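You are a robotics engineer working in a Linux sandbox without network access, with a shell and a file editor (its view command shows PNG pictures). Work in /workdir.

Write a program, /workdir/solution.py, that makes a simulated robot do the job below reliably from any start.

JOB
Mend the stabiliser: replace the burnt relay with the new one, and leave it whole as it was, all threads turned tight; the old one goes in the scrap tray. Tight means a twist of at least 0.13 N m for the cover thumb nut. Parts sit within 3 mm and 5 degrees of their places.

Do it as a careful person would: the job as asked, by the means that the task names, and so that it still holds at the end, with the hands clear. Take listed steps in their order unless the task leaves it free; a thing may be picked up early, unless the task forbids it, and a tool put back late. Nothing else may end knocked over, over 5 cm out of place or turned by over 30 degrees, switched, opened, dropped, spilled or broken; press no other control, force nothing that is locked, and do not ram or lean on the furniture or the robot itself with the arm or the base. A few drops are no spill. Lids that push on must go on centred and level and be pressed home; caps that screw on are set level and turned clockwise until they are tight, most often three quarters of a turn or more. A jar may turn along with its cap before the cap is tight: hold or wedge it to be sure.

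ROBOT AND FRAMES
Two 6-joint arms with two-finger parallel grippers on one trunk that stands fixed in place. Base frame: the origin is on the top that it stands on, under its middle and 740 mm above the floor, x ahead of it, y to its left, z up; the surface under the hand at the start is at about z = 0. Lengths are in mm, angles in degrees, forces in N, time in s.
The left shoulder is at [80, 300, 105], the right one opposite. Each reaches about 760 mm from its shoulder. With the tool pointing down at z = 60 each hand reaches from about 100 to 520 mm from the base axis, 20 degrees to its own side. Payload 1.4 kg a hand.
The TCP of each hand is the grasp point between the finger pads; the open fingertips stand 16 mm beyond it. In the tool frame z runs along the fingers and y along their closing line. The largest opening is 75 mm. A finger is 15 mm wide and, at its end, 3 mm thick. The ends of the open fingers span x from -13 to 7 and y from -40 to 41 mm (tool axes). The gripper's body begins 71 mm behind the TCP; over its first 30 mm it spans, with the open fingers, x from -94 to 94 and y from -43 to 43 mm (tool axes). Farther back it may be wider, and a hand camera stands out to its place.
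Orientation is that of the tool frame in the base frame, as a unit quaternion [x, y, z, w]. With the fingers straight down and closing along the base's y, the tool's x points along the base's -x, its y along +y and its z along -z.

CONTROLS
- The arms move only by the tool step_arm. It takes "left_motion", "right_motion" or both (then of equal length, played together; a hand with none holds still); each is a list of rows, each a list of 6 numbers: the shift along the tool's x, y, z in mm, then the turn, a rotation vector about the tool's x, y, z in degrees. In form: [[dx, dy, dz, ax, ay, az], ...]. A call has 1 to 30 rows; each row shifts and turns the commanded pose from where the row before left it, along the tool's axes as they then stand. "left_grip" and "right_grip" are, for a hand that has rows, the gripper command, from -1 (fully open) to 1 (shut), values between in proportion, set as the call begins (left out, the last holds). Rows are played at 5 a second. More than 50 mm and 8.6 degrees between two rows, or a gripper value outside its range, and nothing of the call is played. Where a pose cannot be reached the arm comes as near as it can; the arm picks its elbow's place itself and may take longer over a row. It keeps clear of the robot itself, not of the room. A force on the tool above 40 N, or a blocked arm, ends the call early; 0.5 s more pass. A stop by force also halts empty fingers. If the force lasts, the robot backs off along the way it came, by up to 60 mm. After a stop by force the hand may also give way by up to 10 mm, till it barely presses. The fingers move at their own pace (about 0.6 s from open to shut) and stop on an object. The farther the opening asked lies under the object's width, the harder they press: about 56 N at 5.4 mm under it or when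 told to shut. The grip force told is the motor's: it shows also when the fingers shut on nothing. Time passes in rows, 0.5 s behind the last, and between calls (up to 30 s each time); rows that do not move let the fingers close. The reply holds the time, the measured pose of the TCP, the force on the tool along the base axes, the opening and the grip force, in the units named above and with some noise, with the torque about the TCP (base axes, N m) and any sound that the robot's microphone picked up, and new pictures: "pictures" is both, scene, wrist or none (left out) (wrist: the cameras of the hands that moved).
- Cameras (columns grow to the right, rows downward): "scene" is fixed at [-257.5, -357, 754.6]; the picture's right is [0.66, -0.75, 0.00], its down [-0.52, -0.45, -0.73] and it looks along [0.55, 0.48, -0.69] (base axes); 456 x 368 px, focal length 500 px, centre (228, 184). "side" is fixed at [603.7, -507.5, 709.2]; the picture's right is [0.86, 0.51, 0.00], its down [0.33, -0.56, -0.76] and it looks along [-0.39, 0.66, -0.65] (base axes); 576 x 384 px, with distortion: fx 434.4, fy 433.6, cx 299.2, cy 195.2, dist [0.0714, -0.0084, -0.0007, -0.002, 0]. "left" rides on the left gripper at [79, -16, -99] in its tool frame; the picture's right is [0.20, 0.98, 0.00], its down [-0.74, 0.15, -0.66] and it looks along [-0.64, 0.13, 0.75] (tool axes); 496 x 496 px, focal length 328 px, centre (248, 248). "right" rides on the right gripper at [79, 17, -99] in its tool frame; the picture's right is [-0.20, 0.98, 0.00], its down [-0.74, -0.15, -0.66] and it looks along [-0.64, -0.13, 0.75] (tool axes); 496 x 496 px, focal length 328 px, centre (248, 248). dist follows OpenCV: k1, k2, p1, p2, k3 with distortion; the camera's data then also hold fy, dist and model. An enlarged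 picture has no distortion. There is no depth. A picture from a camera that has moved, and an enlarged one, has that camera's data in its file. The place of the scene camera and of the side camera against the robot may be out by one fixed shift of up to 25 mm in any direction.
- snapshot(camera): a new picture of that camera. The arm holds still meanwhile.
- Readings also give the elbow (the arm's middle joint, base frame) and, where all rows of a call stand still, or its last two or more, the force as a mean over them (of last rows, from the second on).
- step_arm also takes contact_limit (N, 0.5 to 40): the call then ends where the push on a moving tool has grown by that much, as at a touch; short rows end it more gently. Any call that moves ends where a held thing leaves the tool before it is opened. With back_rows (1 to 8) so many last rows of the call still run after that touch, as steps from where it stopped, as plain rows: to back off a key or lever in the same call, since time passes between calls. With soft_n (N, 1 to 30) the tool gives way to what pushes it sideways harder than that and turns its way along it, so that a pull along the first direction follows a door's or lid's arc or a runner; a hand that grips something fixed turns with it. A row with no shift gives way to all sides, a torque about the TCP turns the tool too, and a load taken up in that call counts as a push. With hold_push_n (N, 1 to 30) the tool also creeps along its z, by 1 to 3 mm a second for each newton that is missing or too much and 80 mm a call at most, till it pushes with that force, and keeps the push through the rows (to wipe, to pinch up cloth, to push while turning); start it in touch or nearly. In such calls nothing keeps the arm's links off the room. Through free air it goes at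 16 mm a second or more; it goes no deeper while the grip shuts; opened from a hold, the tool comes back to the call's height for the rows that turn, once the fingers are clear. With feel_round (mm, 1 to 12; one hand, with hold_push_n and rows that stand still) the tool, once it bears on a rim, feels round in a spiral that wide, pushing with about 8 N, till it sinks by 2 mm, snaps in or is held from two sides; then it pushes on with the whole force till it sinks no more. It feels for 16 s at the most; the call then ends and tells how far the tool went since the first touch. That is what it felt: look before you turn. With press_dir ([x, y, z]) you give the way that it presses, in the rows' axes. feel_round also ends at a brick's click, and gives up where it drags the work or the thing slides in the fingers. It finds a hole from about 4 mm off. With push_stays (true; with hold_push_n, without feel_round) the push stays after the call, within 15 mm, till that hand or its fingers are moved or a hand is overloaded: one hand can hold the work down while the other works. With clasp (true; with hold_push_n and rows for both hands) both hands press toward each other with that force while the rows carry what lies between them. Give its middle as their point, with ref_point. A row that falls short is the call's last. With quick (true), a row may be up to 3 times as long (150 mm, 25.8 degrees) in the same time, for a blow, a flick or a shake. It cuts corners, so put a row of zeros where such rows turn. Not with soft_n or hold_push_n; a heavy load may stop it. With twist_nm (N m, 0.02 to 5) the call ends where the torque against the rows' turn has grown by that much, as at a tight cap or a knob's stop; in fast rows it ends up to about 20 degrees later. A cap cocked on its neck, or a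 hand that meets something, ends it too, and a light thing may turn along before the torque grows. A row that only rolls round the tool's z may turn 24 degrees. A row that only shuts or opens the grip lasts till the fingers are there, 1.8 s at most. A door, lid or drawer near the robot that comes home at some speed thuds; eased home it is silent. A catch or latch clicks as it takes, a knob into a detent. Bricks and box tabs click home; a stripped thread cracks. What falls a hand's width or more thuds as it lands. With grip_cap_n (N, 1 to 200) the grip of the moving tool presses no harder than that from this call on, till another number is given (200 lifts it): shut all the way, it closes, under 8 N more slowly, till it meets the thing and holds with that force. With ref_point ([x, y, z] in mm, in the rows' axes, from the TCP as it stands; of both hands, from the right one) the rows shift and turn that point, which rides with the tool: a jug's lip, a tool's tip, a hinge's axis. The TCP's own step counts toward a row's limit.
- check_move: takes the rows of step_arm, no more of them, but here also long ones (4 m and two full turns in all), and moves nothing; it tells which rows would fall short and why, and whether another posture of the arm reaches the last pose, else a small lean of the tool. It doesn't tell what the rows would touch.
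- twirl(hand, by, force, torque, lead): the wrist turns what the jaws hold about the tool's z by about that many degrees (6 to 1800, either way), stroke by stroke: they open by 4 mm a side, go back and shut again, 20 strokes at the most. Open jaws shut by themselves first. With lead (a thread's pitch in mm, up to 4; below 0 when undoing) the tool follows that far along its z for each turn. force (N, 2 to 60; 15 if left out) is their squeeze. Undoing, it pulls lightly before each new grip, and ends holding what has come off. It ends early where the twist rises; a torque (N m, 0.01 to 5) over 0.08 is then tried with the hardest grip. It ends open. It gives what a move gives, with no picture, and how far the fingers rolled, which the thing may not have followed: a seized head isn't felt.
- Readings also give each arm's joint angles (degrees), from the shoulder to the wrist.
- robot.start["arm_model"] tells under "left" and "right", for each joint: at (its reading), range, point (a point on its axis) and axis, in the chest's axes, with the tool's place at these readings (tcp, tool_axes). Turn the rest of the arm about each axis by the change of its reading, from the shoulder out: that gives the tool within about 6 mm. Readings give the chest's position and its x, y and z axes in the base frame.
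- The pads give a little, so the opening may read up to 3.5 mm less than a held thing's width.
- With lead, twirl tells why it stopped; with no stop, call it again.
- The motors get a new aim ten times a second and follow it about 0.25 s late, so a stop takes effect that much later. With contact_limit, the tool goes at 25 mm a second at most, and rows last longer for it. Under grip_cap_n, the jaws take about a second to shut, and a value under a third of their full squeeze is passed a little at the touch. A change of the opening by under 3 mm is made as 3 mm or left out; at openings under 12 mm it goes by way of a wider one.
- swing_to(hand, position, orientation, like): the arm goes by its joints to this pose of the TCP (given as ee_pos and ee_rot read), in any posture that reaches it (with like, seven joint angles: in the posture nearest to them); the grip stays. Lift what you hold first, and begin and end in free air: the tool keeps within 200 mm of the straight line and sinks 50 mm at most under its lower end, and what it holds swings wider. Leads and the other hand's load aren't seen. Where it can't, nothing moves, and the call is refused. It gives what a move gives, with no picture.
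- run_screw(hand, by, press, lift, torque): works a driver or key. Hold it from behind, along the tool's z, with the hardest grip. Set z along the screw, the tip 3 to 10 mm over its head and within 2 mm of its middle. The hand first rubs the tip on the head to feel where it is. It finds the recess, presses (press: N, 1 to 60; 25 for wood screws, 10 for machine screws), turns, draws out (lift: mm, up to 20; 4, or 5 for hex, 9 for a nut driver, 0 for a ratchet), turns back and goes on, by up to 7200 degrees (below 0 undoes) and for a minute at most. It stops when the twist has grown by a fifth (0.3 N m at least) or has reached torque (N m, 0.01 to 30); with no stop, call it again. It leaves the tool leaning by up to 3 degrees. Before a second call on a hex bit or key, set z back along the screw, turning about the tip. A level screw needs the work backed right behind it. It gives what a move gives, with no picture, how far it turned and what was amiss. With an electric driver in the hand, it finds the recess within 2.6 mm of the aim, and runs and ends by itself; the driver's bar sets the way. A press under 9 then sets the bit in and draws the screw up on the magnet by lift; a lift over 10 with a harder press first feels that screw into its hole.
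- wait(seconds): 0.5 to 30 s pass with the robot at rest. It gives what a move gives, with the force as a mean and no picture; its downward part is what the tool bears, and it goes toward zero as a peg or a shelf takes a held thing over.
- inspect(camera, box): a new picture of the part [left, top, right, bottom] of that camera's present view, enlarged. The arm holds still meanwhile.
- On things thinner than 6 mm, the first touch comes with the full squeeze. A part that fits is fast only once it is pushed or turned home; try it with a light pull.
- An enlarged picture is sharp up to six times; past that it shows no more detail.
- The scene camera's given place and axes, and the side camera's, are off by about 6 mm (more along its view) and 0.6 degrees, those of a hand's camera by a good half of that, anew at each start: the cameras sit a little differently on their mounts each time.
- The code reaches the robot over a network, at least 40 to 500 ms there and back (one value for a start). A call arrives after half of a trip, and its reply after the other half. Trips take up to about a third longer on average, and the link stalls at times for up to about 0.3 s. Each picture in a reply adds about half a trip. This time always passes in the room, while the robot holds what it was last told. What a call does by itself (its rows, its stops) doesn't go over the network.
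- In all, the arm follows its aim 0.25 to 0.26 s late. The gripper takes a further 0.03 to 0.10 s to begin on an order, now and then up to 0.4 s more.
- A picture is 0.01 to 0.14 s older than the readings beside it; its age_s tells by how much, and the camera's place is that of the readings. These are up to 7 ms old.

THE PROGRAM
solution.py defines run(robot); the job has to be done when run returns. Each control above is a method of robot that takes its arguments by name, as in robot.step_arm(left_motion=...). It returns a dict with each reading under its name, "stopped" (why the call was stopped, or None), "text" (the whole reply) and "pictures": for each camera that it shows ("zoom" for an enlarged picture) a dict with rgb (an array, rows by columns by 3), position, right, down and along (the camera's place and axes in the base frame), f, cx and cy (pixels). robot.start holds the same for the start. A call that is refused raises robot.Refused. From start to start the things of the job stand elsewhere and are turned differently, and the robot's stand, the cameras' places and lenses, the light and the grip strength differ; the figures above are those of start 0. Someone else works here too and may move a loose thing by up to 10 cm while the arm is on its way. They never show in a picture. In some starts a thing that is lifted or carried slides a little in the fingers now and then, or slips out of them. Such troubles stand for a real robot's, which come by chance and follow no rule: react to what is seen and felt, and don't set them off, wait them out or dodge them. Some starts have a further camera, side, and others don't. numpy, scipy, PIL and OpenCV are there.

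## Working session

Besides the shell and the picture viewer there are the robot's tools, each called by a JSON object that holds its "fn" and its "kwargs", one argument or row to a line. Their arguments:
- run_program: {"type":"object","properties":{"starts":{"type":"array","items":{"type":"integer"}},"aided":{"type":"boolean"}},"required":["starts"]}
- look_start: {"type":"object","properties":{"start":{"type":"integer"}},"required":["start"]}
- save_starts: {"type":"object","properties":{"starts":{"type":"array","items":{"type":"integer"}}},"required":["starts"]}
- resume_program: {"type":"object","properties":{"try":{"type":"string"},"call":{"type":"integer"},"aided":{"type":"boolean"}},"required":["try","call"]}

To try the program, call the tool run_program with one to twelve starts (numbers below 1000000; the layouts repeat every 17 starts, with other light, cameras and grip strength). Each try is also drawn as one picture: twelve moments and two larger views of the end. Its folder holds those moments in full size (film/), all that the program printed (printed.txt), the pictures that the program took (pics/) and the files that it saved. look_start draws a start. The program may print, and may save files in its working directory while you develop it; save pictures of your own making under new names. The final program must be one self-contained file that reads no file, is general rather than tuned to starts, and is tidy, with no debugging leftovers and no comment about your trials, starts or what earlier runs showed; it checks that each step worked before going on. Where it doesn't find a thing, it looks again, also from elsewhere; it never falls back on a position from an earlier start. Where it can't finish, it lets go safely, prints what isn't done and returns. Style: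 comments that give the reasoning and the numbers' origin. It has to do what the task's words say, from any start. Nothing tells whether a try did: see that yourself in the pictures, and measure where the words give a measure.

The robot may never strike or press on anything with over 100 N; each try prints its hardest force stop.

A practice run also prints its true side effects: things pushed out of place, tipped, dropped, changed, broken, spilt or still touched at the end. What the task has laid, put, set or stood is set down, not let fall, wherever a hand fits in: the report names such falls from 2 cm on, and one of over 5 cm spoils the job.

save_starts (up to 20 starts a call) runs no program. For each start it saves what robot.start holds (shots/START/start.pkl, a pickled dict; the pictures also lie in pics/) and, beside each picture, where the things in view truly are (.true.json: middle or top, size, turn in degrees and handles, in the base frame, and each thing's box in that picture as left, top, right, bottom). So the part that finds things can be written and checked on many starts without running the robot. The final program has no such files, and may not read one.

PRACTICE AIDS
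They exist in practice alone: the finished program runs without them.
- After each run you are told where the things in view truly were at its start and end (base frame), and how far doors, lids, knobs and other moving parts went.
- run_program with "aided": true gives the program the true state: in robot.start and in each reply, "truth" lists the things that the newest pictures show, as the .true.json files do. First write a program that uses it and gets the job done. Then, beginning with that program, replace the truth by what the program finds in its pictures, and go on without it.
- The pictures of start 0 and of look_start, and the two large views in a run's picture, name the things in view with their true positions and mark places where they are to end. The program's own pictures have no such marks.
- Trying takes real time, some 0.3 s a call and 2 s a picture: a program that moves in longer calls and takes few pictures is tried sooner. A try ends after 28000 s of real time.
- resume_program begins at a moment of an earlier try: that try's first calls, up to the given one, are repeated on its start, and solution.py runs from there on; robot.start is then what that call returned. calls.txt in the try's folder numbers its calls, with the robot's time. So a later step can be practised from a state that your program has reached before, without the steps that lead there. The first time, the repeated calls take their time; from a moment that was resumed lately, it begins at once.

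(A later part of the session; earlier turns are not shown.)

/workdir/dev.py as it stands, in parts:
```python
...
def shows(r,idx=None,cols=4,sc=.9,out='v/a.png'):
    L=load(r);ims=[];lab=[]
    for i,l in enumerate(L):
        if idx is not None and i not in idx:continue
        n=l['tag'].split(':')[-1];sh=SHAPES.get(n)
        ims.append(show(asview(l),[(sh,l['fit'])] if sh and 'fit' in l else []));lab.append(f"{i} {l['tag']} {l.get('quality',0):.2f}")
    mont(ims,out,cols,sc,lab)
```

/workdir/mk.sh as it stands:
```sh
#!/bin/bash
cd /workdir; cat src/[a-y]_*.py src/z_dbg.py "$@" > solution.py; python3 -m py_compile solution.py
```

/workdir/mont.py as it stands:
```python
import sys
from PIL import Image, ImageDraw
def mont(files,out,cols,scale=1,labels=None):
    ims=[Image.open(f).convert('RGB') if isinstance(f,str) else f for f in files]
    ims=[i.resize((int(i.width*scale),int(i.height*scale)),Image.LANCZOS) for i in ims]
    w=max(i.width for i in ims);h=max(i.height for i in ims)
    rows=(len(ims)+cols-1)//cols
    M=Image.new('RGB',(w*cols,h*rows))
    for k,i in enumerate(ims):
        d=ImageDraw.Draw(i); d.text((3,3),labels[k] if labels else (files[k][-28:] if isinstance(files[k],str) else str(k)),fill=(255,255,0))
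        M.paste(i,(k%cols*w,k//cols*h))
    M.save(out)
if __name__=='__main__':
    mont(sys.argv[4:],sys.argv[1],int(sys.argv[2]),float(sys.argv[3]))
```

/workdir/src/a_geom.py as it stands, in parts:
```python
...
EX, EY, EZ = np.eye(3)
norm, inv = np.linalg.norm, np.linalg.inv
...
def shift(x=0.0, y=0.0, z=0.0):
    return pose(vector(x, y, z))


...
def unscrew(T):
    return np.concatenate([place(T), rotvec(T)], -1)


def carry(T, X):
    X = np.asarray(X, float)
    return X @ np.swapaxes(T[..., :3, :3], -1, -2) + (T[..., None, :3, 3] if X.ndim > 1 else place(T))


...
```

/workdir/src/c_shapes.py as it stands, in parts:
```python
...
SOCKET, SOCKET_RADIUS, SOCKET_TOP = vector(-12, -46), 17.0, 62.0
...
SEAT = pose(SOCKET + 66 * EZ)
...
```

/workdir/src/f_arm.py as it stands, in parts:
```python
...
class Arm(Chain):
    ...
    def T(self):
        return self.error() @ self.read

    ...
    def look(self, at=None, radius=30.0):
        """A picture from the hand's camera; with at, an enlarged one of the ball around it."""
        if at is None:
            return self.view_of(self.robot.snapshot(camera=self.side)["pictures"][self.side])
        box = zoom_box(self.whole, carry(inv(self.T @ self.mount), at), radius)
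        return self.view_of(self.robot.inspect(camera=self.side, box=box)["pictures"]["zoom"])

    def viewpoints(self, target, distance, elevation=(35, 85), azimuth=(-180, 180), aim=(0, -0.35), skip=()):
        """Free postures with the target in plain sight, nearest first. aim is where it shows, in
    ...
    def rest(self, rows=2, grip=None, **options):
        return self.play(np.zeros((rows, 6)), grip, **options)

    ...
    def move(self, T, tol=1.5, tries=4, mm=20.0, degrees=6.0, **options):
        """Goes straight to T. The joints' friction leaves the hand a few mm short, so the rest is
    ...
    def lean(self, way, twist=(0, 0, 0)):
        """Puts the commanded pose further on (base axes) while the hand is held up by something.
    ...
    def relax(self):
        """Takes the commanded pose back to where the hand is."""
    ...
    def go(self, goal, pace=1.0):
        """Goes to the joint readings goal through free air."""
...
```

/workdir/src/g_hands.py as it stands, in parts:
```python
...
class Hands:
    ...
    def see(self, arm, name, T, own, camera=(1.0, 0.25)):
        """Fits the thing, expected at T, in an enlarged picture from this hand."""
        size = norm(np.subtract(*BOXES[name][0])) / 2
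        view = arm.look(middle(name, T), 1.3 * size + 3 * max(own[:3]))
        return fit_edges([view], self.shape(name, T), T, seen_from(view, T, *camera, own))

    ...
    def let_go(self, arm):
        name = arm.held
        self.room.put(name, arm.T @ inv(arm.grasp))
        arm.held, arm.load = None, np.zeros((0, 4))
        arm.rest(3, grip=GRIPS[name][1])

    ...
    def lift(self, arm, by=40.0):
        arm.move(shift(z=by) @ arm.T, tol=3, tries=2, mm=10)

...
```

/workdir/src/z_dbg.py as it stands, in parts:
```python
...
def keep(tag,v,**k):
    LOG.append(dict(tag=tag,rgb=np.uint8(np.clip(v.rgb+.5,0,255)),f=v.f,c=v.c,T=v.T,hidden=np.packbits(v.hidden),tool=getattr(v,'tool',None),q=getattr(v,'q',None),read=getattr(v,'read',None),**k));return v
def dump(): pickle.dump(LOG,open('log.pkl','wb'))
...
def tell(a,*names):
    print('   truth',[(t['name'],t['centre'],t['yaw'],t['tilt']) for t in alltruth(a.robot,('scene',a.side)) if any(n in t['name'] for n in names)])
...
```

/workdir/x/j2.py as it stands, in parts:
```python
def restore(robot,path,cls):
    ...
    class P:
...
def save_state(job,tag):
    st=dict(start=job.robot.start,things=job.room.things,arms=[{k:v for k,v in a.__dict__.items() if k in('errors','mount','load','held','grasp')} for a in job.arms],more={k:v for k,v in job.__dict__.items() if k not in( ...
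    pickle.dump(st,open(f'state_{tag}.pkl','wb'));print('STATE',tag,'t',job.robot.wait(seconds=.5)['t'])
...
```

View /workdir/runs/021_start9/film.png

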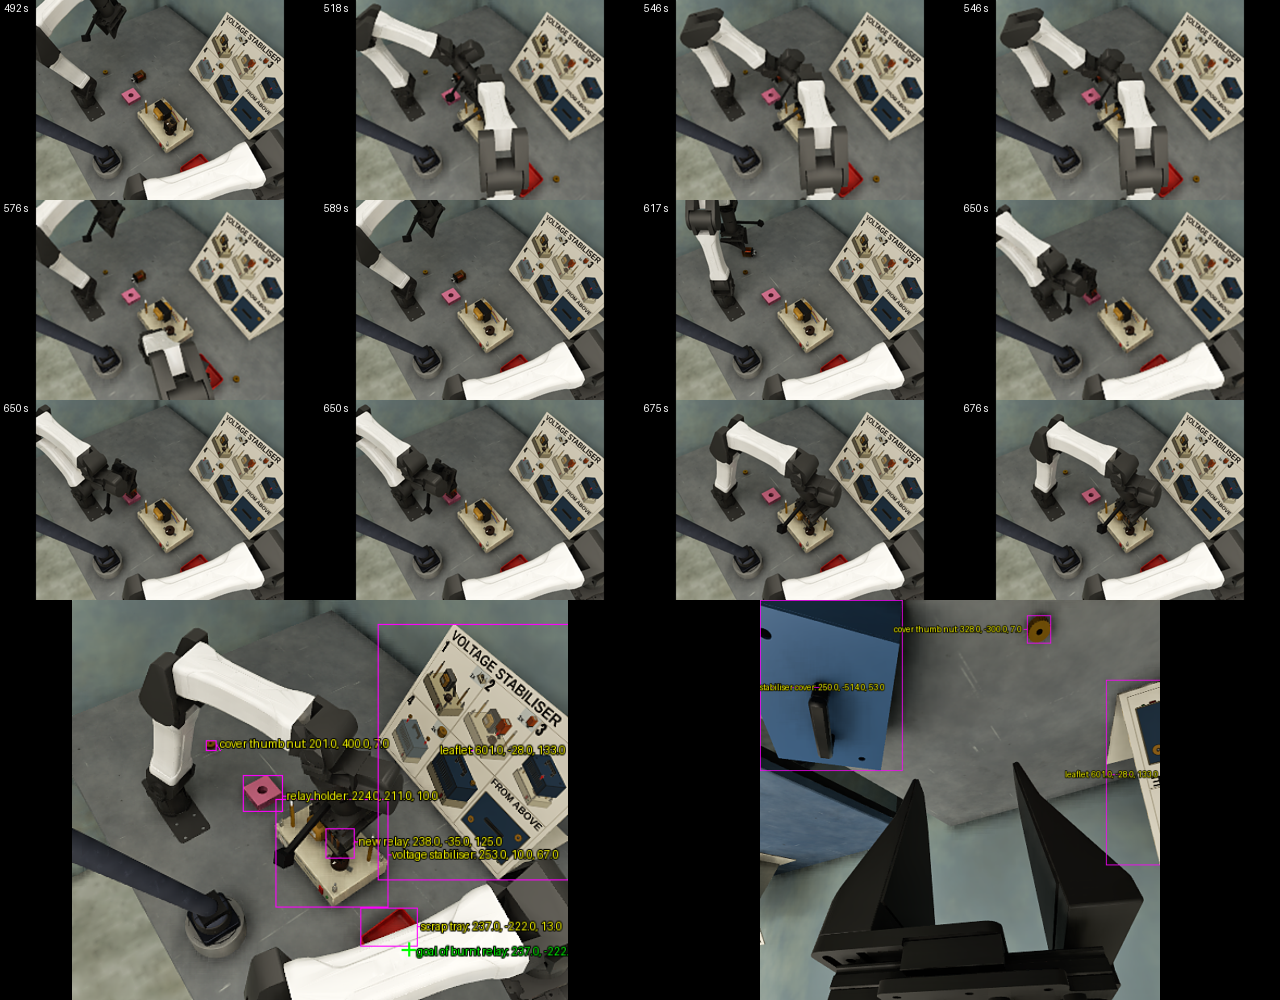

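```bash
cd /workdir && python3 -c "
exec(open('dev.py').read());shows('021')"; tail -2 runs/021_start9/calls.txt; grep wait runs/021_start9/calls.txt
```

```text
350 674.9 s snapshot
351 676.1 s wait
55 72.5 s wait
192 451.9 s wait
225 492.9 s wait
286 590.4 s wait
351 676.1 s wait
```

View /workdir/v/a.png

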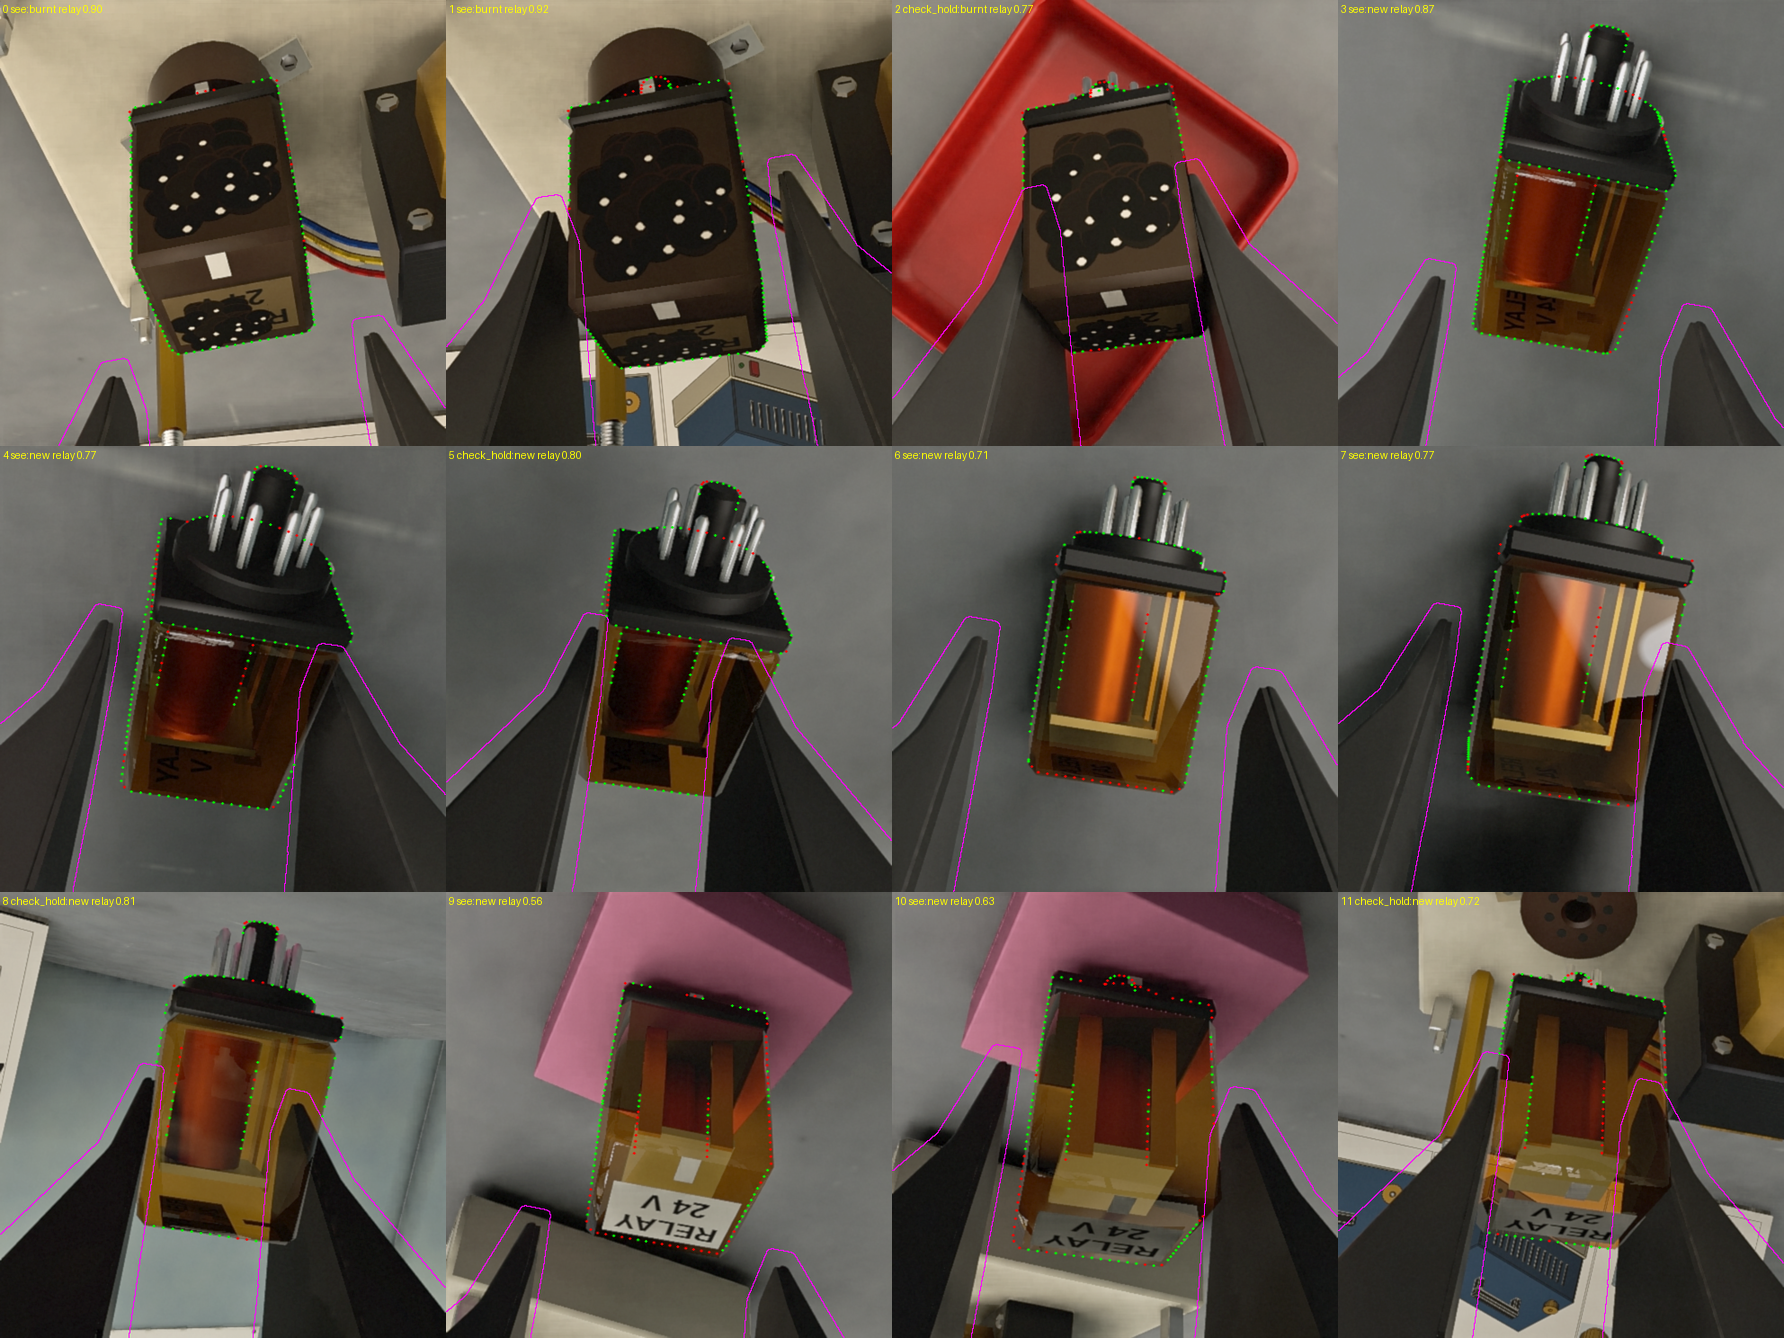

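```bash
cd /workdir && cat > x/e13.py <<'E'
def run(robot):
  try:
    j=restore(robot,'/workdir/runs/021_start9/state_over.pkl',RelayWork);S=j.room['chassis'];a,b=j.arms;P=S@SEAT
    a.move(shift(z=26)@P@a.grasp,tol=.8)
    sock=carry(S,SOCKET+72*EZ)
    for az in((-120,-60),(140,180)):
        Q=b.viewpoints(sock,(120,220),(10,35),az,skip=('chassis',));print(len(Q))
        if len(Q):
            b.go(Q[0]);b.rest(1);j.see(b,'chassis',S,[.5,.5,.3,.1,.1,.2]);keep('obs',b.look(sock+12*EZ,48),S=S,R=a.T@inv(a.grasp))
    j.see(a,'chassis',S,[.5,.5,.3,.1,.1,.2]);keep('own',a.look(sock,45),S=S,R=a.T@inv(a.grasp))
    a.move(shift(z=18)@P@a.grasp,tol=.6,tries=6);print(unscrew(inv(P)@a.T@inv(a.grasp)));tell(a,'new relay')
    keep('obs',b.look(sock+12*EZ,48),S=S,R=a.T@inv(a.grasp))
    for k in range(16):
        a.lean(-EZ*(3 if k<7 else 7));print(unscrew(inv(P)@a.T@inv(a.grasp)),a.force,a.torque*10,a.reply.get('heard'))
        if k in(3,7):keep('obs',b.look(sock+12*EZ,48),S=S,R=a.T@inv(a.grasp))
        if a.force[2]>30:break
    tell(a,'new relay','stabiliser');keep('obs',b.look(sock+12*EZ,48),S=S,R=a.T@inv(a.grasp))
    a.relax();j.let_go(a);j.lift(a);tell(a,'new relay');keep('obs',b.look(sock+12*EZ,48),S=S,R=P)
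    save_state(j,'in')
  finally: dump()
E
./mk.sh x/j2.py x/e13.py
```

```text
(no output)
```

{"fn": "resume_program", "kwargs": {
  "try": "021_start9",
  "call": 351,
  "aided": true
}}

```text
start 9: the program ran to its end; ended at 720 s after 47 calls; force stops 0; side effects: none; picture: runs/022_start9/film.png
truly, at the start (base frame, mm): stabiliser cover middle [253.0, 10.0, 99.0], turned -90.0 degrees; new relay middle [303.0, 280.0, 18.0], turned 1.0 degrees; cover thumb nut middle [289.0, -62.0, 129.0], turned -90.0 degrees; cover thumb nut middle [217.0, 82.0, 129.0], turned -90.0 degrees; scrap top [238.0, -220.0, 4.0], turned -90.0 degrees; scrap tray middle [238.0, -220.0, 13.0], turned -90.0 degrees; relay holder middle [223.0, 210.0, 10.0], turned -90.0 degrees; voltage stabiliser middle [253.0, 10.0, 67.0], turned -90.0 degrees; leaflet middle [601.0, -28.0, 133.0], turned -97.0 degrees
truly, at the end (base frame, mm): stabiliser cover middle [250.0, -514.0, 53.0], turned 132.0 degrees; new relay middle [240.0, -35.0, 85.0], turned -91.0 degrees; cover thumb nut middle [328.0, -300.0, 7.0], turned -52.0 degrees; cover thumb nut middle [201.0, 400.0, 7.0], turned -21.0 degrees; burnt relay middle [227.0, -236.0, 27.0], turned 46.0 degrees; scrap top [237.0, -222.0, 4.0], turned -89.0 degrees; voltage stabiliser middle [253.0, 10.0, 67.0], turned -90.0 degrees; scrap tray middle [237.0, -222.0, 13.0], turned -89.0 degrees; relay holder middle [224.0, 211.0, 10.0], turned -90.0 degrees; leaflet middle [601.0, -28.0, 133.0], turned -97.0 degrees
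2
  [0] see:chassis 0.83 314 [-2.7  0.3 -0.5  0.   0.1  0.3]
0
  [2] see:chassis 0.83 177 [ 0.3 -0.1  0.3  0.  -0.   0.1]
[-0.  -0.5 20.5 -0.4 -0.2 -0.2]
   truth [('new relay', [241.0, -36.0, 101.0], -90.0, 1)]
[-0.4 -0.2 19.2 -0.4 -0.2 -0.2] [ 1.3 -3.2  1.6] [ 0.5  0.2 -0.7] None
[-0.1  0.1 16.1 -0.3 -0.2 -0.1] [ 1.6 -3.1  0.4] [ 0.2  0.2 -0.1] None
[-0.3  0.4 13.5 -0.3 -0.  -0.1] [ 1.5 -3.7  0.2] [ 0.2  0.2 -0.1] None
[ 0.3 -0.2 11.7 -0.4 -0.2 -0. ] [ 1.3 -3.8  1.1] [0.4 0.4 0. ] None
[ 0.1 -0.2 10.6 -0.4 -0.2 -0. ] [ 2.2 -4.9  2.5] [0.6 0.8 0.2] None
[-0.2 -0.4 10.1 -0.8 -0.3 -0.2] [ 2.3 -4.6  4.6] [ 0.3  0.9 -0.1] None
[ 0.2 -0.1  9.9 -1.  -0.5 -0. ] [ 1.2 -3.   5.3] [0.4 0.9 0.8] None
[ 0.1  0.3  8.  -1.5 -0.7 -0. ] [ 1.  -4.8  6.9] [0.3 0.8 0.1] None
[ 0.6  0.   5.1 -1.9 -1.1 -0.2] [ 1.5 -2.5  9.6] [0.9 0.9 0.5] None
[ 0.2  0.1  4.7 -2.3 -1.2 -0.3] [-0.6  0.1 11.3] [0.7 1.1 0.1] None
[ 0.1  0.3  4.5 -2.8 -1.6 -0.4] [-1.   0.8 14.4] [0.7 1.7 0.1] None
[-0.3  0.2  4.2 -3.1 -1.6 -0.5] [-2.   0.3 16.2] [1.2 1.9 0.5] None
[-0.2  0.3  3.2 -3.4 -1.8 -0.5] [-1.8  0.7 20.1] [2.6 2.3 0.6] None
[ 0.2  0.2  2.9 -4.  -2.2 -0.8] [-3.   1.8 21.9] [3.7 2.5 1. ] None
[ 0.3 -0.   2.7 -4.2 -2.5 -0.9] [-2.   2.  25.2] [5.3 4.5 1.4] None
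[ 0.4  0.6 -1.6 -4.  -2.6 -1. ] [-3.5  2.3 27.5] [4.9 4.5 1.4] None
   truth [('stabiliser cover', [250.0, -514.0, 53.0], 132.0, 0), ('new relay', [240.0, -34.0, 85.0], -92.0, 5), ('voltage stabiliser', [253.0, 10.0, 67.0], -90.0, 0)]
   truth [('new relay', [240.0, -35.0, 85.0], -91.0, 2)]
STATE in t 719.7
```

```bash
cd /workdir && python3 -c "
exec(open('dev.py').read());shows('022')"
```

```text
(no output)
```

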